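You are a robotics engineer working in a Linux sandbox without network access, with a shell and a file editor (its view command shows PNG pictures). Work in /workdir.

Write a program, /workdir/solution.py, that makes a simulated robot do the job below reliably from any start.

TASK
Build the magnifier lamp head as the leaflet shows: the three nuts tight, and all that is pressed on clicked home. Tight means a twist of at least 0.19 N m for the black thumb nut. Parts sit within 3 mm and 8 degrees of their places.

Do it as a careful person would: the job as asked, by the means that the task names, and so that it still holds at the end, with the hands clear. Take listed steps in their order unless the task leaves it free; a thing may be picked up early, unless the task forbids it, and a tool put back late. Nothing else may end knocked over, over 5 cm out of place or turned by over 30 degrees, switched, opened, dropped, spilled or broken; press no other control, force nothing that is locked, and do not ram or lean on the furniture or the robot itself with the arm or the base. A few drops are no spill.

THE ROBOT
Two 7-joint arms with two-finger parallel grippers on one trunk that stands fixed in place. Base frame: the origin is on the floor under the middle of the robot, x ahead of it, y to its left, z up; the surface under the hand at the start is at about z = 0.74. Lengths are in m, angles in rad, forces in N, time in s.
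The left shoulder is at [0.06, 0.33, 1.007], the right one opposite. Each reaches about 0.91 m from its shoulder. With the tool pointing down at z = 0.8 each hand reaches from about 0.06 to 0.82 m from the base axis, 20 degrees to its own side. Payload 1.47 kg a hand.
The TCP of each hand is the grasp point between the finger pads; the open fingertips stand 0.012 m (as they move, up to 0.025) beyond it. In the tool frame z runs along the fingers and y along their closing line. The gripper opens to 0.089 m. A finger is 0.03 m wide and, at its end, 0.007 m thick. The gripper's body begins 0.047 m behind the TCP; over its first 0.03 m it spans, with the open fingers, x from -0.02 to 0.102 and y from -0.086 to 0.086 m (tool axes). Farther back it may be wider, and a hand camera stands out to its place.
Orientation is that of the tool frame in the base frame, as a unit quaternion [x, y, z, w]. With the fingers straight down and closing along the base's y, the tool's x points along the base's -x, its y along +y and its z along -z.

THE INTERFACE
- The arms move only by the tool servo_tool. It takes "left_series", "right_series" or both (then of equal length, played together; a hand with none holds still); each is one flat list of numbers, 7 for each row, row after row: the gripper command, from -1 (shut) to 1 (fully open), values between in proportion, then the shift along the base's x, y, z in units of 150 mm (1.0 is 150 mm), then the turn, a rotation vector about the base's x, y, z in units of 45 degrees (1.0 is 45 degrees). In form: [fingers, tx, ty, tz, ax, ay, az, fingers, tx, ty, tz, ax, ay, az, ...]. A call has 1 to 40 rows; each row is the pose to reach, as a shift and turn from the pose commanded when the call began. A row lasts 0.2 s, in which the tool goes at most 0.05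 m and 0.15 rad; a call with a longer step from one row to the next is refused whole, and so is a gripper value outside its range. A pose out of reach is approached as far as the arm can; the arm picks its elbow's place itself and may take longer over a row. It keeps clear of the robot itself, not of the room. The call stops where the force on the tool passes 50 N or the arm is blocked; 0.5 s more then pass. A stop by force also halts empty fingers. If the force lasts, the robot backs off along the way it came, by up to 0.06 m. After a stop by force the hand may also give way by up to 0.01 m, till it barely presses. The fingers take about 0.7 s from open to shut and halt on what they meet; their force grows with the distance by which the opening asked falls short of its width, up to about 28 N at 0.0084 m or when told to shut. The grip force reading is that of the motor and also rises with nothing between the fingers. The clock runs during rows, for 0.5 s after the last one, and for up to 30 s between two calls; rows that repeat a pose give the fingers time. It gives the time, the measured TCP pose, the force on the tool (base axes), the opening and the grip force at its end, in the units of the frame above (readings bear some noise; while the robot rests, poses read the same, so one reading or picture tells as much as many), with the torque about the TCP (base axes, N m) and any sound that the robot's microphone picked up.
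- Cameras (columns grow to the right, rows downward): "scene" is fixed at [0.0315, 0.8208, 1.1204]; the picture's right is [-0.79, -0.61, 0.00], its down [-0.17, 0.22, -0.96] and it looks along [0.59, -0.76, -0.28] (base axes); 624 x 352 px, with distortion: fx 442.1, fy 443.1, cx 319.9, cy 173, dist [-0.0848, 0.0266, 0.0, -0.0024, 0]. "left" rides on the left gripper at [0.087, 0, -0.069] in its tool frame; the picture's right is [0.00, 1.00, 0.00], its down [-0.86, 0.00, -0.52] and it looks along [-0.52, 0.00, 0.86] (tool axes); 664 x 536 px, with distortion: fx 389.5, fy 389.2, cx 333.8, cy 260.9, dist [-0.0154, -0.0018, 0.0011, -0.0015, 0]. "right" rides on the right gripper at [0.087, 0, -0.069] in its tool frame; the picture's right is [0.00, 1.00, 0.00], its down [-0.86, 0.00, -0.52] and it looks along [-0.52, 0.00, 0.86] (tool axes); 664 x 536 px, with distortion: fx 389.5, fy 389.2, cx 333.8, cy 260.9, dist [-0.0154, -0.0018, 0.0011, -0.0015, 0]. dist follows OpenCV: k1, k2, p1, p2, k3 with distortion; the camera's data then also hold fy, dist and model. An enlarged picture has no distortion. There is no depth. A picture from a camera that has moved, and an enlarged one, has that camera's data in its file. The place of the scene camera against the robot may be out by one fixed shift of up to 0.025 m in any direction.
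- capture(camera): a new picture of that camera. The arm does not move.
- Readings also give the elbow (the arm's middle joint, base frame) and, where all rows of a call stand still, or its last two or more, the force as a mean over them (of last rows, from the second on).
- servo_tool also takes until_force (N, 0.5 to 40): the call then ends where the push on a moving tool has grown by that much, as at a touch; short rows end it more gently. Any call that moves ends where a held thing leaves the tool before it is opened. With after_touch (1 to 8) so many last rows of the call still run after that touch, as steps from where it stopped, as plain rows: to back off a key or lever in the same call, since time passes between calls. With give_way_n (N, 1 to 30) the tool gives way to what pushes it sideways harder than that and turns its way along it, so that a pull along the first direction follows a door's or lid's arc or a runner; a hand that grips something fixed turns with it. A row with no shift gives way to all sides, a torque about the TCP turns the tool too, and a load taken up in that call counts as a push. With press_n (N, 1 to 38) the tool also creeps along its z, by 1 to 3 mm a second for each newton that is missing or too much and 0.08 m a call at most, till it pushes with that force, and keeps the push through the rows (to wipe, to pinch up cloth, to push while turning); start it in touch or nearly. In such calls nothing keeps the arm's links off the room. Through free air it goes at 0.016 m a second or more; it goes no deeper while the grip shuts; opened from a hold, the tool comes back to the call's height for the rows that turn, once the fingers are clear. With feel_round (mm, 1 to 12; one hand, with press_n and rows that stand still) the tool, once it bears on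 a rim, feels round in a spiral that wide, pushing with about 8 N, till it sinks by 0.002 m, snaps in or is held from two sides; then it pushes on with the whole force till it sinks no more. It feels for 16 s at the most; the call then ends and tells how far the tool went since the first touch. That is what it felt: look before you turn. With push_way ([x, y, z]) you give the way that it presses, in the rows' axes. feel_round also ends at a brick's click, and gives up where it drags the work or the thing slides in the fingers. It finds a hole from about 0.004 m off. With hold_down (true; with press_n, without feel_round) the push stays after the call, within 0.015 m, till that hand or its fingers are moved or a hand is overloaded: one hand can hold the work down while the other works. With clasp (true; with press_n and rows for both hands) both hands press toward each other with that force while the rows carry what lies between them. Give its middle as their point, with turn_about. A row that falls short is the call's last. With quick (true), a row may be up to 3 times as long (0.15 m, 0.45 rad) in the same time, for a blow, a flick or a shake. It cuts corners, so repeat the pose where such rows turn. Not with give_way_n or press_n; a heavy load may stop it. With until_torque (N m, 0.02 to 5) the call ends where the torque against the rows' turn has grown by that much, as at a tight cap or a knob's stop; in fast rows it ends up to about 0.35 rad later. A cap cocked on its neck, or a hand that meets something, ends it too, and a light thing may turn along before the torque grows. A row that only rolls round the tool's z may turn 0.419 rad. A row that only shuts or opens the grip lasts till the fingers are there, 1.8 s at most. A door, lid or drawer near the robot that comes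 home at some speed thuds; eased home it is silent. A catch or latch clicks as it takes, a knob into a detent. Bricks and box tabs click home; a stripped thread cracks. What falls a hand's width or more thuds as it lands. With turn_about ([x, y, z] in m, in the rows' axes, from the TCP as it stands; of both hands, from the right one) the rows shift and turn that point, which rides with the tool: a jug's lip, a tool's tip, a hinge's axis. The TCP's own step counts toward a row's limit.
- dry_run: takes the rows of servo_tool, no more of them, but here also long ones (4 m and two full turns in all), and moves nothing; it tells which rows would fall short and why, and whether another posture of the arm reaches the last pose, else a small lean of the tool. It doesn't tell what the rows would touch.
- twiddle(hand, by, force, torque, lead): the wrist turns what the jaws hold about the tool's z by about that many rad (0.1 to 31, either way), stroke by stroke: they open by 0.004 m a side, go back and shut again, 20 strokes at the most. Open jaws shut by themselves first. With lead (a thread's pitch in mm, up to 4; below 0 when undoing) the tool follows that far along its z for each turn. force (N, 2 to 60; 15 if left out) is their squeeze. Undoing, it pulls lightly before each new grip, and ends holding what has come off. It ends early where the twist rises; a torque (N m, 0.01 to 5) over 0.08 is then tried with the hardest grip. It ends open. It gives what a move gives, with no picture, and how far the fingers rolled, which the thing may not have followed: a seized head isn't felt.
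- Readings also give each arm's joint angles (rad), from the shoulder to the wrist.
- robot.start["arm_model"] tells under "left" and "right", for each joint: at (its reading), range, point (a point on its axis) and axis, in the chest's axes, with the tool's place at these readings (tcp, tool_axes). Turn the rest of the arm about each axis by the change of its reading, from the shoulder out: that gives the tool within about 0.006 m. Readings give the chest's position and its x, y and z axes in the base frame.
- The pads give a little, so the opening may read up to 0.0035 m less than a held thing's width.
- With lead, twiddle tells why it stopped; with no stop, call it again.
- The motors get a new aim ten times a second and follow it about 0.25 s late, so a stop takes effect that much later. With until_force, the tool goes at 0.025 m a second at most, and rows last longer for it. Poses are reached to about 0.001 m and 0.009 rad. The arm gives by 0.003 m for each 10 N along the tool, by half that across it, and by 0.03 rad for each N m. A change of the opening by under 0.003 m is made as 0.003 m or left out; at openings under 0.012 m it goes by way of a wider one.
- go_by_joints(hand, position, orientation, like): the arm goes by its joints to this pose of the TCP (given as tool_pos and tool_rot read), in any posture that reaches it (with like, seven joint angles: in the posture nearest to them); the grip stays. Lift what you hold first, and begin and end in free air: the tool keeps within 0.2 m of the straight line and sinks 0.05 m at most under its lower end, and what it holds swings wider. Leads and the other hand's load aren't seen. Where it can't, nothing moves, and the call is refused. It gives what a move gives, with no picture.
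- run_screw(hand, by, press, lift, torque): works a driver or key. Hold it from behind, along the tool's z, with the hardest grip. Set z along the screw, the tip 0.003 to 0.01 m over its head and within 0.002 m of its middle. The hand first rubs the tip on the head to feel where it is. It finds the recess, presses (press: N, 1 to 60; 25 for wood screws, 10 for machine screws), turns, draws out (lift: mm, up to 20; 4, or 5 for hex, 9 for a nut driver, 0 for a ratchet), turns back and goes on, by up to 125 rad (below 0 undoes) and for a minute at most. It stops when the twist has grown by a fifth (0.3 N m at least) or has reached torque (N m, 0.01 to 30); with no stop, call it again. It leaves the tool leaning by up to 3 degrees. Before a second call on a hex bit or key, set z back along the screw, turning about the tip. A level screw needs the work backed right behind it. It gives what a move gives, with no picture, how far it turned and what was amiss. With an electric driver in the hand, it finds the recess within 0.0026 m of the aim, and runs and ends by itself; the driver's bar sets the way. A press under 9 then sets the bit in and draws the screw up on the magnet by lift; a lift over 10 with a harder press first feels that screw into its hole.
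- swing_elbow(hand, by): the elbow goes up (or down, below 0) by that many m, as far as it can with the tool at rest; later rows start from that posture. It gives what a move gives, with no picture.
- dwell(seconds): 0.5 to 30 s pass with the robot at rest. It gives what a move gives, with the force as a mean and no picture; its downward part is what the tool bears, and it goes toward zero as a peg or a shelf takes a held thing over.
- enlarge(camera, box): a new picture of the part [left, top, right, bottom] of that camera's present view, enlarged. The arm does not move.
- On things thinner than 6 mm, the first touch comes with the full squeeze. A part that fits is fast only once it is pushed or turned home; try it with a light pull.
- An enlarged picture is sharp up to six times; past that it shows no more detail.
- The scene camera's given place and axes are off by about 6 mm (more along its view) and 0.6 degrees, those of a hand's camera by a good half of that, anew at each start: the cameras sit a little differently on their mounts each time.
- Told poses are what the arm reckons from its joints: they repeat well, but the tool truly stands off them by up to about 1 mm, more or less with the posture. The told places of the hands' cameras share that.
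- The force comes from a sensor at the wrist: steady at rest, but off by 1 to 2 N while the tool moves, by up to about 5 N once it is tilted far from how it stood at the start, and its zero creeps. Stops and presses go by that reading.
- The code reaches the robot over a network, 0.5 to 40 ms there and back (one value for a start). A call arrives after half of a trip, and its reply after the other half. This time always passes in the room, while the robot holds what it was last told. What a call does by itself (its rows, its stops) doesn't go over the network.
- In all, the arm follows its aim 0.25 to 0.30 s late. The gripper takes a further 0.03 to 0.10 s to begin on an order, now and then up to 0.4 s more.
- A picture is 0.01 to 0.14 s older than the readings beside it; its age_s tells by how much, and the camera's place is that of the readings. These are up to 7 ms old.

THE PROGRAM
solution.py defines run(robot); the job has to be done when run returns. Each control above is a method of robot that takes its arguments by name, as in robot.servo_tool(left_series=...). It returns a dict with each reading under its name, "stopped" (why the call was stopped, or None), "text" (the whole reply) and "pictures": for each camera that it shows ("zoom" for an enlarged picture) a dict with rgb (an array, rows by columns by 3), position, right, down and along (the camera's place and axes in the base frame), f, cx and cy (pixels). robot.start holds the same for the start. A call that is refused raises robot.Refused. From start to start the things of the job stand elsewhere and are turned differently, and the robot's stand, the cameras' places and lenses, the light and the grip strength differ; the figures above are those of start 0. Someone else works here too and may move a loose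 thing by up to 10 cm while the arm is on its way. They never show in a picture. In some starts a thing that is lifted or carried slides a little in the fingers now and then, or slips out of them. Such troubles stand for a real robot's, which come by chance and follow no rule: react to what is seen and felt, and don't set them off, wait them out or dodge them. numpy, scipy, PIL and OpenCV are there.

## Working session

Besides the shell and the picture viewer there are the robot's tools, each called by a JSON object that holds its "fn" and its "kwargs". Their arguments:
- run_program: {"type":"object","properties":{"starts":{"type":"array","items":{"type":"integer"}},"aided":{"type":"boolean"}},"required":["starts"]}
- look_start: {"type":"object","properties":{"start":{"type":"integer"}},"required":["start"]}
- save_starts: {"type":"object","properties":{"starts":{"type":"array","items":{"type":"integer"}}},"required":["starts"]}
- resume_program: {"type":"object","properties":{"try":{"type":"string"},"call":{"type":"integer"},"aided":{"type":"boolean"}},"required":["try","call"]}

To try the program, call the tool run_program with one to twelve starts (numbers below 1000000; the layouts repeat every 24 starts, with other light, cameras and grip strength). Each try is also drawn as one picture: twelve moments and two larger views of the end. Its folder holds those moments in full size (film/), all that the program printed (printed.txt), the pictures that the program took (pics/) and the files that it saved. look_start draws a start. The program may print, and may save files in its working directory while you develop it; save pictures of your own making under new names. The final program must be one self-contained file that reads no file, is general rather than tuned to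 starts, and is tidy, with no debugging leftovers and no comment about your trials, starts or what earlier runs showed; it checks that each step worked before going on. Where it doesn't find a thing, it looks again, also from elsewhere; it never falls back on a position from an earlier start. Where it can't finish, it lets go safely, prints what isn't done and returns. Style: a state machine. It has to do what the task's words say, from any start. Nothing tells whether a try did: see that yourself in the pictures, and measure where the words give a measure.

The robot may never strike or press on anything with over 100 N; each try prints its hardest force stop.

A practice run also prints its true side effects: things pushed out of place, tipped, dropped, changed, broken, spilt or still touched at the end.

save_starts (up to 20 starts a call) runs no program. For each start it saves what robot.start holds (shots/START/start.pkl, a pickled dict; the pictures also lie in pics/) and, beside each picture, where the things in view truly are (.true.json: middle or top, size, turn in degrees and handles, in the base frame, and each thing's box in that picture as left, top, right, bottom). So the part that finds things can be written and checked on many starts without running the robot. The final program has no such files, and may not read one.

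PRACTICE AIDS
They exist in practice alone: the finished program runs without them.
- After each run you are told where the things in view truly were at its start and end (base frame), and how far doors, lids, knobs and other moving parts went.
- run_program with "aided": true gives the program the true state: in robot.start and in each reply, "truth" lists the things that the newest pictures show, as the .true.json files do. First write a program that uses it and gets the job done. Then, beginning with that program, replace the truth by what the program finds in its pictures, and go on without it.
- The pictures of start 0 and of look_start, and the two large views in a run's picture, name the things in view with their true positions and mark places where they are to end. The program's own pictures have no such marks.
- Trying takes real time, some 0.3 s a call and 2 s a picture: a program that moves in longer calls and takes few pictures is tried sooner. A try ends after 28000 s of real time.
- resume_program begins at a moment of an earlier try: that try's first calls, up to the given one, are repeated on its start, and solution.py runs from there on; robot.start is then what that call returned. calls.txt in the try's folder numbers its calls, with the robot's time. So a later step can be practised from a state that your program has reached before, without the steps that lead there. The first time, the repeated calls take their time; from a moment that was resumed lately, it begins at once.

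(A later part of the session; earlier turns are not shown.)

```bash
cd /workdir; for r in 047_start44 047_start60 047_start61 047_start62 047_start66 047_start67; do echo == $r; grep -n "TROUBLE" runs/$r/log.txt | cut -c1-130; done; echo; grep -B6 "no hand can take or move" runs/047_start{44,61,66}/log.txt | grep recognise | cut -c1-250
```

```text
== 047_start44
29:  175.2 TROUBLE forced in align
54:  290.2 TROUBLE the right hand did not get where it was sent
112:  506.9 TROUBLE forced before tick-off
141:  624.0 TROUBLE forced after insert
177:  778.4 TROUBLE forced in align
206:  882.3 TROUBLE no hand can take or move the thumb nut
232:  973.5 TROUBLE no hand can take or move the thumb nut
354: 1529.7 TROUBLE the thumb nut is not where it was
509: 2204.3 TROUBLE forced in run-down
669: 2916.6 TROUBLE forced after insert
729: 3087.7 TROUBLE no hand can take or move the yellow bulb unit
785: 3277.2 TROUBLE forced in align
916: 3660.4 TROUBLE forced before tick-off
960: 3813.6 TROUBLE forced after insert
1001: 3966.6 TROUBLE forced in align
1035: 4103.4 TROUBLE forced after insert
1086: 4287.8 TROUBLE forced before tick-off
1130: 4428.8 TROUBLE forced after insert
== 047_start60
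36:  183.0 TROUBLE forced before tick-off
67:  322.1 TROUBLE forced after insert
90:  421.6 TROUBLE the right hand did not get where it was sent
122:  534.1 TROUBLE forced in align
175:  714.5 TROUBLE the thumb nut is not where it was
278: 1179.8 TROUBLE forced in run-down
427: 1816.2 TROUBLE forced after insert
586: 2577.4 TROUBLE forced in align
707: 2949.0 TROUBLE forced before tick-off
746: 3091.9 TROUBLE the purple bulb unit has moved in the fingers
833: 3379.2 TROUBLE forced after insert
890: 3564.2 TROUBLE forced in align
945: 3765.8 TROUBLE forced after insert
968: 3843.6 TROUBLE forced before tick-off
1003: 3982.2 TROUBLE forced after insert
1038: 4100.1 TROUBLE the diffuser ring has moved in the fingers
1064: 4210.4 TROUBLE the diffuser ring has moved in the fingers
1092: 4316.8 TROUBLE forced in align
1123: 4448.4 TROUBLE forced after insert
== 047_start61
29:  171.9 TROUBLE forced in align
93:  432.0 TROUBLE forced before tick-off
122:  558.2 TROUBLE forced after insert
147:  668.2 TROUBLE forced in align
176:  756.1 TROUBLE no hand can take or move the thumb nut
373: 1637.9 TROUBLE forced in run-down
533: 2341.7 TROUBLE forced after insert
631: 2639.6 TROUBLE forced in align
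751: 3018.5 TROUBLE forced before tick-off
806: 3206.3 TROUBLE forced after insert
846: 3357.5 TROUBLE forced in align
881: 3485.3 TROUBLE forced after insert
932: 3625.4 TROUBLE forced before tick-off
978: 3766.0 TROUBLE forced after insert
== 047_start62
27:  170.4 TROUBLE the fingers hold 0.0 mm, not the cushion ring
52:  318.9 TROUBLE the fingers hold 0.0 mm, not the cushion ring
74:  414.4 TROUBLE forced in align
136:  695.9 TROUBLE forced before tick-off
165:  821.8 TROUBLE forced after insert
218: 1035.2 TROUBLE forced in align
446: 2094.8 TROUBLE forced in run-down
608: 2811.3 TROUBLE the yellow bulb unit has moved in the fingers
643: 2947.6 TROUBLE forced after insert
750: 3318.4 TROUBLE forced in align
875: 3723.7 TROUBLE forced before tick-off
919: 3883.4 TROUBLE forced after insert
956: 4002.2 TROUBLE forced in align
988: 4138.4 TROUBLE forced after insert
1039: 4291.9 TROUBLE forced before tick-off
1082: 4457.3 TROUBLE forced after insert
== 047_start66
37:  188.3 TROUBLE forced before tick-off
70:  360.6 TROUBLE forced after insert
98:  473.7 TROUBLE forced in align
191:  836.9 TROUBLE forced in run-down
447: 2316.9 TROUBLE the thumb nut is not where it was
473: 2403.7 TROUBLE no hand can take or move the thumb nut
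663: 3316.8 TROUBLE forced after insert
843: 4169.4 TROUBLE forced in align
966: 4530.1 TROUBLE forced before tick-off
1072: 4849.4 TROUBLE forced after insert
1108: 4969.7 TROUBLE forced in align
1187: 5243.1 TROUBLE forced after insert
1210: 5319.8 TROUBLE forced before tick-off
1244: 5440.4 TROUBLE forced after insert
1280: 5548.7 TROUBLE forced in align
1312: 5668.2 TROUBLE forced after insert
== 047_start67
37:  178.3 TROUBLE forced before tick-off
71:  332.3 TROUBLE forced after insert
106:  457.5 TROUBLE forced in align
180:  770.5 TROUBLE forced in run-down
339: 1483.0 TROUBLE forced after insert
516: 2294.4 TROUBLE forced in align
616: 2615.8 TROUBLE forced before tick-off
690: 2851.1 TROUBLE there is no place to set the purple bulb unit down
751: 3054.5 TROUBLE there is no place to set the fuse down
758: 3059.4 TROUBLE there is no place to set the fuse down
799: 3233.2 TROUBLE forced after insert
835: 3359.0 TROUBLE forced in align
891: 3547.8 TROUBLE forced after insert
917: 3660.7 TROUBLE forced before tick-off
948: 3770.9 TROUBLE forced after insert
987: 3888.6 TROUBLE forced in align
1019: 4008.2 TROUBLE forced after insert

runs/047_start44/log.txt-  882.3   recognise thumb nut [145, 146, 147] (array([679.3, -84.5, 751.8]), 2.8, np.float64(-3.0)) was [686.9 -89.3 769. ] TRUE [ 651. -209.  757.] T0 y-49.0 6.5s
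runs/047_start44/log.txt-  973.5   recognise thumb nut [163, 164, 165] (array([678.6,  -0.7, 751.8]), 3.9, np.float64(-1.5)) was [685.4   0.7 769. ] TRUE [ 651. -209.  757.] T0 y-49.0 8.1s
runs/047_start44/log.txt- 3087.7   recognise yellow bulb unit [391, 392, 393] (array([677.3,  -0.7, 767.5]), 0.7, np.float64(-3.6)) was [676.4  -2.3 769. ] TRUE [678.  -1. 767.] T0 y41.0 0.7s
runs/047_start61/log.txt-  756.1   recognise thumb nut [127, 128, 129] (array([678.9, -83.3, 751.5]), 3.4, np.float64(0.9)) was [686.2 -85.3 769. ] TRUE [ 575. -200.  757.] T0 y51.0 4.6s
runs/047_start66/log.txt- 2403.7   recognise thumb nut [232, 233, 234] (array([678. ,  16.1, 751.5]), 2.5, np.float64(2.2)) was [686.8  13.6 769. ] TRUE [ 629. -135.  757.] T0 y-57.0 11.3s
```

```bash
cd /workdir; awk '$1>=2890 && $1<=3200' runs/047_start44/log.txt | cut -c1-260 | grep -v "fit pick\|fit recog"
```

```text
 2892.9   fit refit [363] 358/378 moved [-1.   0.2  0.5] [-0.   0.1 -0.2] at [604.2 -41.8 750.4]
 2897.4   fit see_hold [364] 61/67 moved [-0.   0.1 -0. ] [-0.2 -0.4 -0. ] 0.0s TRUE [678.  -1. 783.] T1 y41.0 seen [677.6  -0.7 783.1]
 2897.4   fit refit [365] 266/282 moved [ 0.   0.2 -0.1] [-0.1  0.1  0. ] at [604.2 -41.6 750.3]
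 2897.4 INSERT yellow bulb unit #2177 l tw 61/58 elbow 1.11 [ 0.4  0.2 -0.1]
 2897.4   FORCED A 6 yellow bulb unit
 2901.6    #2182 l {'until_force': 3} [673.1  -3.5 798.8] F [-0.5, -1.5, 1.7] Tz -0.01 gap 0.0177 stopped in row 6 (left hand): TOUCHe now lies on the row's l
 2904.4   touch 3 [673.1  -3.5 799.4] [-0.9 -1.3  1.4] height 14.3
 2904.4    #2184 l {'press_n': 9} [673.   -3.6 798. ] F [-1.2, -1.4, 8.1] Tz -0.01 gap 0.0177 
 2905.8    #2185 l {'press_n': 17} [671.8  -3.3 795.8] F [-2.0, -0.6, 15.4] Tz 0.0 gap 0.0177 
 2909.3   pushed (9, 17) [672.2  -3.5 796.5] [ 1.6 -1.7  2.5] False height 11.5
 2909.3    #2189 l {'press_n': 24} [671.9  -3.4 791.9] F [2.7, -3.5, 15.7] Tz -0.01 gap 0.0177 heard: snap
 2910.7    #2190 l {'press_n': 24} [671.7  -3.4 791.8] F [1.1, -1.7, 23.4] Tz -0.01 gap 0.0177 
 2914.3   pushed (24, 31) [672.4  -3.7 792.4] [ 0.4 -1.3  5. ] True height 7.4
 2916.6 TROUBLE forced after insert
 2916.6 RECOVER yellow bulb unit #2195 l tw 60/58 elbow 1.13 [ 0.4  0.1 -0.1]
 2916.6 CALIBRATE yellow bulb unit #2195 l tw 60/58 elbow 1.13 [ 0.4  0.1 -0.1]
 2916.6 SURVEY yellow bulb unit #2195 l tw 60/58 elbow 1.13 [ 0.4  0.1 -0.1]
 2960.4   stock [366, 367, 368, 369, 370, 371, 372, 373] neck h(768,37) diffus(696,219) yellow(565,328) yellow(676,-2) yellow(576,89) purple(501,173) purple(594,368) purple(682,82) fuse(606,-269) lamp d(528,-197) dimmer(769,-121) housing [605.1 -41.9 750.1] ti
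 2960.4 DRAW_NEAR yellow bulb unit #2225 r tw 30/25 elbow 1.23 [ 0.7 -0.3  0.2]
 2960.4 CHOOSE yellow bulb unit #2225 r tw 30/25 elbow 1.23 [ 0.7 -0.3  0.2]
 2960.4 REOPEN yellow bulb unit #2225 r tw 30/25 elbow 1.23 [ 0.7 -0.3  0.2]
 2960.4 CHOOSE yellow bulb unit #2225 r tw 30/25 elbow 1.23 [ 0.7 -0.3  0.2]
 2960.4 INSPECT yellow bulb unit #2225 r tw 30/25 elbow 1.23 [ 0.7 -0.3  0.2]
 2976.5   recognise yellow bulb unit [375, 376, 377] (array([678.3,  -0.6, 767.3]), 0.3, np.float64(-0.3)) was [678.4  -0.7 767.2] TRUE [678.  -1. 767.] T0 y41.0 1.0s
 2976.5 DECIDE yellow bulb unit #2235 r tw -80/-90 elbow 1.11 [ 0.7 -0.5  0.5]
 2976.5 PRESS yellow bulb unit #2235 r tw -80/-90 elbow 1.11 [ 0.7 -0.5  0.5]
 2980.8   fit refit [378] 353/395 moved [-0.1  0.1 -0.2] [-0.  -0.   0.1] at [605.1 -41.8 749.9]
 2984.6    #2243 r {'until_force': 3} [678.2  -0.5 800.5] F [0.0, 0.0, 1.3] Tz -0.04 gap 0.0 stopped in row 9 (right hand): TOUCHe now lies on the row's 
 2988.0   touch 3 [678.2  -0.5 800.4] [-0.1  0.1  1. ] 
 2988.0    #2245 r {'press_n': 15} [677.9  -0.6 800.2] F [0.0, -1.1, 14.0] Tz -0.05 gap 0.0 
 2989.4    #2246 r {'press_n': 24} [677.5  -0.6 800.2] F [2.5, 0.4, 23.2] Tz -0.06 gap 0.0 
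 2990.7    #2247 r {'press_n': 31} [677.2  -0.8 800.1] F [3.9, 1.6, 29.7] Tz -0.05 gap 0.0 
 2992.1    #2248 r {'press_n': 38} [677.   -1.5 800.5] F [-1.3, -0.8, 3.6] Tz -0.04 gap 0.0 stopped in row 4 (right hand): the arm was blocked; the commanded pose is now the measured one
 2994.7   pushed (15, 24, 31, 38) [677.3  -1.2 800.4] [0.6 0.3 1.8] False 
 2996.7 INSPECT yellow bulb unit #2251 r tw -77/-89 elbow 1.14 [ 0.8 -0.5  0.5]
 3004.9   recognise yellow bulb unit [379, 380, 381] (array([678.3,  -0.7, 767. ]), 0.4, np.float64(-0.5)) was [678.3  -0.6 767.3] TRUE [678.  -1. 767.] T0 y41.0 1.1s
 3004.9 DECIDE yellow bulb unit #2261 r tw 138/140 elbow 1.12 [ 0.4  0.1 -0.1]
 3004.9 TICK_OFF yellow bulb unit #2261 r tw 138/140 elbow 1.12 [ 0.4  0.1 -0.1]
 3008.0   DONE yellow bulb unit [678.3  -0.6 767. ] TRUE [678.  -1. 767.] T0 y41.0
 3008.0 CHOOSE yellow bulb unit #2264 r tw 138/140 elbow 1.12 [ 0.4  0.1 -0.1]
 3008.0 INSPECT yellow bulb unit #2264 r tw 138/140 elbow 1.12 [ 0.4  0.1 -0.1]
 3022.8   recognise yellow bulb unit [383, 384, 385] (array([564.5, 326.9, 759.5]), 0.1, np.float64(1.2)) was [565.4 327.7 755. ] TRUE [565. 327. 759.] T0 y-162.0 0.8s
 3022.8 DECIDE yellow bulb unit #2275 l tw 109/115 elbow 1.27 [ 0.3 -0.3  0.1]
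 3022.8 PLAN_GRASP yellow bulb unit #2275 l tw 109/115 elbow 1.27 [ 0.3 -0.3  0.1]
 3022.8   plan left merit 4.18 w 18 pick [570.  327.  784.4] pitch 0 twist 2 spin 330 rest None 1.3s
 3022.8 PICK yellow bulb unit #2276 l tw 109/115 elbow 1.27 [ 0.3 -0.3  0.1]
 3047.1 ALIGN yellow bulb unit #2294 l tw 1/2 elbow 1.28 [ 0.1 -0.1  0. ]
 3050.3   fit refit [387] 225/234 moved [-1.1 -0.2  0.1] [-0.   0.  -0.2] at [604. -42. 750.]
 3054.8   fit see_hold [388] 58/67 moved [-0.   0.1 -0. ] [-0.1 -0.6 -0. ] 0.0s TRUE [532.   1. 783.] T0 y165.0 seen [531.9   1.2 783.2]
 3054.8   fit refit [389] 155/159 moved [0.2 0.1 0.2] [ 0. -0.  0.] at [604.2 -41.9 750.2]
 3054.8 INSERT yellow bulb unit #2302 l tw 8/4 elbow 1.23 [ 0.5  0.2 -0.1]
 3057.1    #2305 l {'until_force': 3} [537.3  -2.3 798.8] F [-0.3, -1.8, 1.1] Tz 0.0 gap 0.0179 stopped in row 5 (left hand): TOUCHe now lies on the row's l
 3059.7   touch 3 [537.3  -2.2 799.3] [-0.4 -1.5  0.9] height 15.0
 3059.7    #2307 l {'until_force': 3} [537.2  -2.2 798.9] F [-0.5, -1.5, 1.5] Tz 0.0 gap 0.0179 stopped in row 3 (left hand): TOUCHe now lies on the row's l
 3061.8   touch 3 [537.2  -2.2 799.4] [-0.8 -1.3  1.5] height 15.1
 3061.8    #2309 l {'press_n': 9} [536.8  -2.  797.9] F [-0.8, -1.2, 7.9] Tz 0.0 gap 0.0179 
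 3063.2    #2310 l {'press_n': 17} [536.1  -1.5 796.6] F [0.3, -1.0, 14.9] Tz 0.0 gap 0.0179 
 3066.8   pushed (9, 17) [536.4  -1.7 797.1] [-0.1  0.2  3.7] False height 12.7
 3066.8    #2314 l {'press_n': 24} [536.1  -1.7 795.6] F [-1.1, 0.0, 22.4] Tz 0.0 gap 0.0179 
 3068.1    #2315 l {'press_n': 31} [535.9  -1.6 791.6] F [4.3, -4.5, 24.3] Tz -0.01 gap 0.0179 heard: snap
 3069.4    #2316 l {'press_n': 31} [535.6  -1.2 789.9] F [3.3, -3.7, 28.6] Tz 0.01 gap 0.0179 
 3073.0   pushed (24, 31) [536.   -1.5 790.5] [ 3.1 -3.   1.3] True height 6.1
 3075.7 TICK_OFF yellow bulb unit #2321 l tw 8/4 elbow 1.24 [ 0.5  0.2 -0.1]
 3076.8   DONE yellow bulb unit [532.1   1.1 767.3] TRUE [532.   1. 767.] T0 y165.0
 3076.8 CHOOSE yellow bulb unit #2323 l tw 8/4 elbow 1.24 [ 0.5  0.2 -0.1]
 3076.8 INSPECT yellow bulb unit #2323 l tw 8/4 elbow 1.24 [ 0.5  0.2 -0.1]
 3087.7   recognise yellow bulb unit [391, 392, 393] (array([677.3,  -0.7, 767.5]), 0.7, np.float64(-3.6)) was [676.4  -2.3 769. ] TRUE [678.  -1. 767.] T0 y41.0 0.7s
 3087.7 DECIDE yellow bulb unit #2333 l tw -107/-115 elbow 1.12 [ 0.3  0.4 -0.4]
 3087.7 PLAN_GRASP yellow bulb unit #2333 l tw -107/-115 elbow 1.12 [ 0.3  0.4 -0.4]
 3087.7   plan None 1.6s
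 3087.7   plan None 8.4s
 3087.7 NUDGE yellow bulb unit #2333 l tw -107/-115 elbow 1.12 [ 0.3  0.4 -0.4]
 3087.7 TROUBLE no hand can take or move the yellow bulb unit
 3087.7 RECOVER yellow bulb unit #2333 l tw -107/-115 elbow 1.12 [ 0.3  0.4 -0.4]
 3103.1 CALIBRATE yellow bulb unit #2335 l tw -107/-115 elbow 1.12 [ 0.3  0.4 -0.4]
 3103.1 SURVEY yellow bulb unit #2335 l tw -107/-115 elbow 1.12 [ 0.3  0.4 -0.4]
 3121.3    swing left [-0.102, 0.335, 1.2571] 113 None
 3143.3   stock [394, 395, 396, 397, 398, 399, 400, 401] neck h(768,37) diffus(696,219) yellow(577,89) purple(502,173) purple(684,82) purple(594,368) fuse(606,-269) lamp d(528,-197) dimmer(769,-121) housing [605.  -41.9 750.1] tilt 0.0 az 0 yaw -0.6 mat [650.7
 3143.3 DRAW_NEAR yellow bulb unit #2366 r tw 29/25 elbow 1.23 [ 0.7 -0.2  0.1]
 3143.3 CHOOSE yellow bulb unit #2366 r tw 29/25 elbow 1.23 [ 0.7 -0.2  0.1]
 3143.3 REOPEN yellow bulb unit #2366 r tw 29/25 elbow 1.23 [ 0.7 -0.2  0.1]
 3143.3 CHOOSE yellow bulb unit #2366 r tw 29/25 elbow 1.23 [ 0.7 -0.2  0.1]
 3143.3 INSPECT yellow bulb unit #2366 r tw 29/25 elbow 1.23 [ 0.7 -0.2  0.1]
 3158.9   recognise yellow bulb unit [403, 404, 405] None was [ 604.  -125.9  767.1] TRUE [678.  -1. 767.] T0 y41.0 0.3s
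 3158.9 CHOOSE yellow bulb unit #2376 r tw -75/-90 elbow 1.23 [ 0.9 -0.6  0.4]
 3158.9 INSPECT yellow bulb unit #2376 r tw -75/-90 elbow 1.23 [ 0.9 -0.6  0.4]
 3163.7    swing right [-0.099, -0.331, 1.2581] 87 None
 3176.3   recognise yellow bulb unit [406, 407, 408] (array([576.6,  88.2, 759.4]), 0.1, np.float64(-2.4)) was [577.4  89.2 755. ] TRUE [577.  88. 759.] T0 y113.0 0.9s
 3176.3 DECIDE yellow bulb unit #2389 l tw -69/-89 elbow 1.22 [-0.2  0.8 -0.6]
 3176.3 PLAN_GRASP yellow bulb unit #2389 l tw -69/-89 elbow 1.22 [-0.2  0.8 -0.6]
 3176.3   plan left merit 3.48 w 18 pick [575.4  93.5 784.3] pitch 0 twist -53 spin -15 rest None 1.6s
 3176.3 PICK yellow bulb unit #2390 l tw -69/-89 elbow 1.22 [-0.2  0.8 -0.6]
 3181.5    swing left [0.242, 0.318, 1.2419] -40 None
 3194.7 ALIGN yellow bulb unit #2403 l tw -40/-53 elbow 1.24 [-0.1  0.6 -0.3]
 3197.3   fit refit [410] 322/351 moved [-0.6  0.2  0.2] [-0.   0.1 -0.2] at [604.3 -41.7 750.3]
```

```bash
cd /workdir; sed -n 345,386p src/g_job.py; cat src/f_plans.py
```

```text
    def pick(self):
        plan, thing, bench = self.plan, self.thing, self.bench
        arm, shape = self.use(plan.arm), thing.kind.shape
        arm.opening = max(plan.opening, 0.045)
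        across = plan.pick.R[:, 1]
        away = UP - across * across[2]
        hover = plan.pick.shifted(away * 0.04)
        arm.travel(arm.overhead(hover))
        arm.approach(hover, 0.01)
        view = arm.look(thing.middle, shape.radius + 0.02)
        result = fit([view], shape, thing.pose, (3, 3, 0.3, 0.5, 0.5, 3), (3, 2, 1, 0.8, 0.8),
                     bench.scenery())
        if result.share < 0.5 or apart(result.pose.p, thing.pose.p) > 2.5 * MM:
            return State.INSPECT
        arm.opening = plan.opening
        arm.settle(plan.pick.shifted(away * 0.018), 0.7 * MM)
        arm.approach(plan.pick, 2 * MM)
        arm.settle(plan.pick, 0.4 * MM)
        arm.snapped = False
        arm.grip(0.0)
        arm.rest()
        plan.grasp = plan.grasp @ Pose((plan.pick.inverse() @ arm.pose.p) * (1, 0, 1))
        self.carrying = True
        self.feel_hold()
        arm.rise()
        sag = LOAD_Z - (arm.pose @ plan.grasp.inverse() @ shape.points)[:, 2].min()
        if sag > 0:
            arm.shift(UP * sag, 0.013)
        self.feel_hold()
        return State.SET_DOWN if plan.finishers else State.ALIGN

    def holding(self):
        return self.carrying and -3.5 * MM < self.arm.gap - self.plan.width < 2.5 * MM

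    def feel_hold(self):
        if not self.holding():
            raise Trouble(f"the fingers hold {self.arm.gap / MM:.1f} mm, not the "
                          f"{self.thing.kind.name}")

    def see_hold(self):
        """Learns from a picture how the thing sits in the fingers, for it may have slid."""


# ---------------------------------------------------------------------------------------------
# The choice of grasps
# ---------------------------------------------------------------------------------------------

SPINS = np.arange(24) * 15 * DEG
PICK_PITCHES = np.array([-10, -5, 0, 5, 12, 22, 35, 48]) * DEG
PITCH_RANGE = -12 * DEG, 72 * DEG
TOPPLE_LIMIT = 24 * DEG
NUT_WIDTH = 24 * MM
RIM_OPENING = 16 * MM
STROKE = 64 * DEG
TOOL_BODY = Shape([Block((-20, -50, -77), (20, 50, -47)), Block((-32, -50, -120), (35, 50, -77)),
                   Block((60, -25, -95), (105, 25, -47)), Block((-57, -25, -120), (-31, 25, -78)),
                   *(Tube(0, 48, z - 30, z) for z in range(-120, -300, -30))])


@functools.lru_cache(maxsize=None)
def tool_points(*gaps):
    """Points all over the tool, with its fingers at each of these openings."""
    return np.concatenate([TOOL_BODY.skin(16 * MM),
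                           *(block.skin(max(4 * MM, (block.high - block.low).min() / 2))
                             for gap in gaps for block in fingers(gap).solids)])


def fingertips(width, play):
    """Points round the ends of the fingers while they close on this width."""
    return np.array([(x * MM, side * (gap / 2 + out * MM), tip_length(gap) - back * MM)
                     for side in (1, -1) for gap, out in ((width, 0), (width + play, 7))
                     for x in range(-16, 17, 8) for back in (0, 12)])


def tool_at(corner, pitch, gap):
    """The tool's pose with the low corner of its fingertips at this point."""
    R = attitude(0.0, pitch)
    return Pose(corner - R @ (-16 * MM, 0, tip_length(gap)), R)


@dataclass
class Plan:
    """How an arm takes a thing, and what then.

    It goes to its seat with this spin, or else is set down where the finishers can take it.
    """
    arm: Arm
    thing: Thing
    grasp: Pose
    width: float
    opening: float
    merit: float
    spin: float = None
    release_pitch: float = 0.0
    finishers: list = None

    @property
    def pick(self):
        """The tool's pose at the thing; it leans a little where the arm is too short otherwise."""
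        tool = self.thing.pose @ self.grasp
        lean = np.clip((7 * MM - self.arm.slack(tool)) / WRIST_BEHIND, 0, 5 * DEG)
        if self.thing.kind.small or not lean:
            return tool
        tip = tool @ (UP * tip_length(self.width))
        R = turn(np.cross(heading(azimuth(self.arm.wrist(tool))), UP) * lean)
        return Pose(tip + R @ (tool.p - tip), R @ tool.R)


def shortlist(plans):
    """The best few plans of each arm, best first."""
    tried = collections.Counter()
    for plan in sorted(plans, key=lambda plan: -plan.merit):
        tried[plan.arm] += 1
        if tried[plan.arm] <= 6:
            yield plan


class Planner:
    def __init__(self, bench, arms):
        self.bench, self.arms = bench, arms
        self.balked = set()

    def rate(self, arm, tool, gaps, but=None, least=1 * MM):
        """From 0 to 2 for a pose in reach and clear of things, else minus infinity."""
        comfort = arm.comfort(tool)
        if comfort < 0:
            return -np.inf
        twists = arm.twist_at(tool) + DEG * np.array([-30, 0, 30])
        if tool.R[2, 2] > -0.75 and self.bench.wrist_clearance(
                np.array([arm.wrist_joint(tool, twist) for twist in twists])) < 0:
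            return -np.inf
        clearance = self.bench.clearance(tool @ tool_points(*gaps), but)
        return comfort + min(clearance / (5 * MM), 1) if clearance >= least else -np.inf

    def at_seat(self, seat, spin, grasp, height):
        return self.bench.housing @ seat.pose(height) @ level(yaw=spin) @ grasp

    def at_nut(self, seat, flip, swing=0.0):
        """The tool's pose round a nut, outward of it so that the fingers swing past the collar."""
        grasp = Pose((10 * MM, 0, tip_length(NUT_WIDTH)), attitude(flip))
        return self.at_seat(seat, azimuth(seat.at) + swing, grasp, seat.home + 6.7)

    def seatings(self, arm, seat, thing):
        """For each of the kind's grips: its grasp, its width, and its rating at each spin."""
        kind = seat.kind
        for pitch, *corner in kind.grips:
            width, point = kind.body.reach(corner)
            grasp = tool_at(point, pitch * DEG, width)
            spins = SPINS[::12] if kind.symmetry == 2 else SPINS
            ratings = {spin: self.rate(arm, self.at_seat(seat, spin, grasp, seat.clear_at),
                                       (width, width + kind.letting_go), thing) - pitch / 50
                       for spin in spins}
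            yield grasp, width, {spin: r for spin, r in ratings.items() if r > -np.inf}

    def to_seat(self, thing, seat, favourite):
        """The best plan that takes an upright thing straight to its seat, if there is one."""
        kind, plans, self.balked = thing.kind, [], set()
        if thing.pose.tilt > (6 if kind.small else 40) * DEG:
            return None
        for arm in self.arms:
            for grasp, width, seatings in self.seatings(arm, seat, thing):
                spins = SPINS[::12] if kind.symmetry == 2 else SPINS
                for spin in spins if seatings else ():
                    plan = Plan(arm, thing, level(yaw=spin) @ grasp, width, width + 11 * MM, 0.0)
                    pick = plan.pick
                    rating = self.rate(arm, pick, (width, plan.opening), thing, 1.5 * MM)
                    options = [
                        (there - 0.25 * abs(arm.twist_at(pick) - arm.twist_at(
                            self.at_seat(seat, other, grasp, seat.entered))), other - spin)
                        for other, there in seatings.items() if rating > -np.inf
                        if not kind.symmetry or abs(wrap((other - spin) * kind.symmetry)) < 0.01]
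                    if options:
                        there, plan.spin = max(options)
                        plan.merit = rating + there + arm.slack(pick) + 0.7 * (arm is favourite)
                        plans.append(plan)
        self.balked = {plan.arm for plan in plans}
        return next((plan for plan in shortlist(plans) if plan.arm.can_reach(
            [plan.pick, self.at_seat(seat, plan.spin, plan.grasp, seat.entered)])), None)

    def loose_grasps(self, thing, play):
        """Families of grasps from which the thing can be set down again.

        Gives for each whether the thing then stands, and its plans without an arm, best first.
        """
        shape, up = thing.kind.shape, thing.pose.R[2]
        aside, deep = (grid.ravel() * MM for grid in
                       np.meshgrid(np.arange(-17.5, 18, 2.5), np.arange(-4, 14, 1.0)))
        shifts = np.column_stack([aside, 0 * aside, deep])
        bands = 10 * np.round(aside / (7.5 * MM)) + np.round(deep / (6 * MM))
        holds = [hold for hold in thing.kind.body.holds(up) if abs(hold.axis @ up) < 0.4]
        for hold, sign, pitch in itertools.product(holds, (1, -1), PICK_PITCHES):
            y = sign * hold.axis
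            down = np.cross(y, np.cross(y, up))
            z = turn(y * pitch) @ down / np.linalg.norm(down)
            tip = UP * tip_length(hold.width)
            R = np.transpose([np.cross(y, z), y, z])
            base = Pose(hold.contacts.mean(axis=0) - R @ tip, R)
            inside = base.inverse() @ hold.contacts - tip - shifts[:, None]
            touching = (abs(inside[..., 0]) < 15 * MM) & (inside[..., 2] < -2 * MM)
            cover = touching.mean(axis=1)
            depth = -(inside[..., 2] * touching).sum(axis=1) / np.maximum(touching.sum(axis=1), 1)
            tips = base @ (fingertips(hold.width, play) + shifts[:, None])
            ends = thing.pose @ tips
            above = np.minimum(self.bench.above_ground(ends), tips[..., 2] - hold.floor)
            room = np.where(cover > 0.15, above.min(axis=1) - 0.8 * MM, 0)
            if thing.kind.small:
                near = self.bench.room(ends[room > 0].reshape(-1, 3), thing)
                room[room > 0] = np.minimum(room[room > 0], near.reshape(-1, ends.shape[1]).min(1))
            merits = (np.minimum(cover / 0.6, 1) + np.minimum(depth / (12 * MM), 0.5)
                      + np.minimum(room / (7 * MM), 0.3) - abs(aside) / 0.05 - abs(pitch) / 1.75)
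            for quarters in (0, 1, -1) if abs(y[2]) < 0.5 else (None,):
                wanted = pitch if quarters is None else wrap(pitch_of(R) - quarters * np.pi / 2)
                release = np.clip(wanted, *PITCH_RANGE)
                upward = attitude(0.0, release)[2]
                foot = (base.inverse() @ shape.points @ upward).min() - shifts @ upward
                lowest = (tool_points(hold.width) @ upward).min()
                usable = np.flatnonzero((room > 1 * MM) & (lowest - foot > 2 * MM))
                if abs(wanted - release) < TOPPLE_LIMIT and len(usable):
                    order = usable[np.argsort(-merits[usable])]
                    firsts = order[np.sort(np.unique(bands[order], return_index=True)[1])]
                    yield quarters == 0, [
                        Plan(None, thing, base @ Pose(shifts[i]), hold.width, hold.width + play,
                             merits[i] - 2 * abs(wanted - release), release_pitch=release)
                        for i in firsts]

    def feasible(self, arm, family):
        """Those plans of a family that the arm can carry out."""
        for plan in (replace(plan, arm=arm) for plan in family):
            gaps, least = (plan.width, plan.opening), 0.15 * (plan.opening - plan.width)
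            plan.merit += self.rate(arm, plan.pick, gaps, plan.thing, least) / 2
            if plan.merit > -np.inf:
                yield plan

    def finishers(self, thing, seat):
        """The arms that can get to the seat with the thing."""
        return [arm for arm in self.arms
                if any(ratings for *_, ratings in self.seatings(arm, seat, thing))]

    def to_rest(self, thing, finishers):
        """The best plan that sets the thing down where and how these arms can take it better."""
        finishers = [arm for arm in finishers if arm not in self.balked] or finishers
        for play in (10 * MM, 4.5 * MM):
            families = sorted(self.loose_grasps(thing, play), key=lambda pair: -pair[1][0].merit)
            for stands in (True, False):
                plans = []
                for (upright, family), arm in itertools.product(families, self.arms):
                    if upright == stands and len(plans) < 60:
                        plans += itertools.islice(self.feasible(arm, family), 2)
                for plan in shortlist(plans):
                    plan.finishers, pick = finishers, [plan.pick]
                    if plan.arm.can_reach(pick) and next(self.rests(plan, pick), None):
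                        return plan
        return None

    def rests(self, plan, before=()):
        """Poses of the tool that set the thing on a free spot within the finishers' reach."""
        arm, thing, shape = plan.arm, plan.thing, plan.thing.kind.shape
        spots, spare = self.bench.free_spots(thing)
        stretch = np.min([np.linalg.norm((spots - other.shoulder)[:, :2], axis=1)
                          for other in plan.finishers], axis=0)
        cost = (np.linalg.norm(spots - thing.middle, axis=1) - 5 * spare
                + 5 * np.maximum(stretch - 0.62, 0) + 5 * np.maximum(0.3 - stretch, 0))
        twist, asked, choices = arm.twist_at(plan.pick), 0, []
        for index in np.argsort(cost)[:150]:
            if any(apart(spots[index], other) < 0.03 for other in choices):
                continue
            choices.append(spots[index])
            options = []
            for yaw in SPINS:
                tool = Pose(R=attitude(yaw, plan.release_pitch))
                held = tool @ plan.grasp.inverse()
                tool.p = (spots[index] - (held @ shape.middle) * (1, 1, 0)
                          - UP * (held @ shape.points)[:, 2].min())
                outward = heading(azimuth(spots[index] - arm.shoulder))
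                rating = self.rate(arm, tool, (plan.width, plan.opening), thing, 4 * MM)
                options.append((rating - 0.15 * abs(arm.twist_at(tool) - twist)
                                + 0.7 * held.R[:, 2] @ outward, yaw, tool))
            for rating, _, tool in sorted(options, reverse=True)[:9:4]:
                if rating > 0.5:
                    if arm.can_reach([*before, tool]):
                        yield tool
                    asked += 1
            if asked > 8:
                return

    def drags(self, thing):
        """Short ways along which the thing can slide, first those toward room and easy reach."""
        bench, shape, options = self.bench, thing.kind.shape, []
        halo = np.concatenate([circle(shape.radius / MM + out, z, count=16)[:, :3]
                               for out in (0, 6, 12) for z in (-3, 8)]) + thing.middle

        def leeway(drag):
            points = thing.pose @ shape.points + drag
            return min(bench.room(points, thing).min(), bench.above_ground(points).min(), 0)

        least = leeway(0) - 2 * MM
        for angle in SPINS:
            for drag in np.arange(5, 45, 5)[:, None] * MM * heading(angle):
                if leeway(drag) < least or not bench.on_table(thing.middle + drag - (0.01, 0, 0)):
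                    break
                stretch = min(apart(thing.middle + drag, arm.shoulder) for arm in self.arms)
                options.append((np.mean(bench.room(halo + drag, thing) > 0) + np.linalg.norm(drag)
                                - 2 * abs(stretch - 0.5), len(options), drag))
        return [drag for *_, drag in sorted(options, reverse=True)]

    def for_nudge(self, thing):
        """An arm, its pose with shut fingertips on the thing's top, and a way to drag it."""
        points = thing.pose @ thing.kind.shape.points
        top = points[points[:, 2] > points[:, 2].max() - 1 * MM].mean(axis=0)
        options = []
        for arm, twist, x, y in itertools.product(self.arms, SPINS, (0, 8, 15), (0, -6, 6)):
            tool = arm.vantage(top, twist, tip_length(0.0)) @ Pose((x * MM, y * MM, 0))
            rating = self.rate(arm, tool, (0.0,), thing) - x / 20 - abs(y) / 10
            if rating > -np.inf:
                options.append((rating, len(options), arm, tool))
        for drag, (*_, arm, tool) in itertools.product(self.drags(thing)[:40],
                                                       sorted(options, reverse=True)[:20]):
            if all(self.rate(arm, tool.shifted(part * drag), (0.0,), thing) > -np.inf
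                   for part in (1, 0.5)) and arm.can_reach([tool]):
                return arm, tool, drag
        raise Trouble(f"no hand can take or move the {thing.kind.name}")

    def for_press(self, thing, seat, arms):
        """An arm, and its pose with the fingertips on the seated part's top."""
        kind, options = seat.kind, []
        top = UP * kind.shape.solids[0].lid()[0, 2]
        for arm, pitch, spin in itertools.product(arms, (0, 12, 24, 36), SPINS):
            corner = top - (0 if pitch else 16 * MM, 0, 0)
            tool = self.at_seat(seat, spin, tool_at(corner, pitch * DEG, kind.straddle), seat.home)
            rating = self.rate(arm, tool, (kind.straddle,), thing, 2 * MM)
            options.append((rating - pitch / 30 - 0.1 * abs(arm.twist_at(tool) - arm.twist)
                            + 0.5 * (arm is arms[0]), len(options), arm, tool))
        for rating, _, arm, tool in sorted(options, reverse=True)[:8]:
            if rating > -np.inf and arm.can_reach([tool]):
                return arm, tool
        raise Trouble(f"no hand can press the {kind.name} home")

    def slack_over(self, seats, shift):
        """What an upright hand has to spare at the worst of these seats, the housing shifted so."""
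        spots = [self.at_nut(seat, 0.0).p if seat.kind is NUT
                 else self.bench.housing @ seat.pose(seat.mouth + 20).p for seat in seats]
        return min((max(arm.slack(Pose(spot + shift, attitude(0.0))) for arm in self.arms)
                    for spot in spots), default=np.inf)

    def at_rim(self, shift):
        """The tool's pose where it pinches the housing's rim to pull it by this shift."""
        corner = np.array([-16, 98.8, 20.5]) * MM
        return level(self.bench.housing.p, azimuth(shift) - np.pi / 2) @ tool_at(corner, 0, 4 * MM)

    def for_drawing_near(self, seats):
        """An arm and a small shift of the housing that brings these seats into easy reach.

        It leaves room for the fingers at the loose parts, as far as that can be.
        """
        bench, options = self.bench, []
        others = [thing.obstacle() for thing in bench.things if not bench.in_housing(thing.middle)]
        for length, angle in itertools.product(np.arange(4, 44, 2) * MM, SPINS):
            shift = length * heading(angle)
            if self.slack_over(seats, shift) > 12 * MM:
                skin = bench.housing.shifted(shift) @ HOUSING.skin(0.01)
                rooms = [shape.distance(pose.inverse() @ skin).min() for shape, pose in others]
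                crowding = sum(max(20 * MM - room, 0) + 3 * max(4 * MM - room, 0) for room in rooms)
                options.append((length + 2 * crowding, angle, shift))
        for *_, shift in sorted(options):
            arm = min(self.arms, key=lambda arm: apart(bench.housing.p + 10 * shift, arm.shoulder))
            if self.rate(arm, self.at_rim(shift), (RIM_OPENING,)) > -np.inf:
                return arm, shift
        raise Trouble("the housing is out of reach")
```

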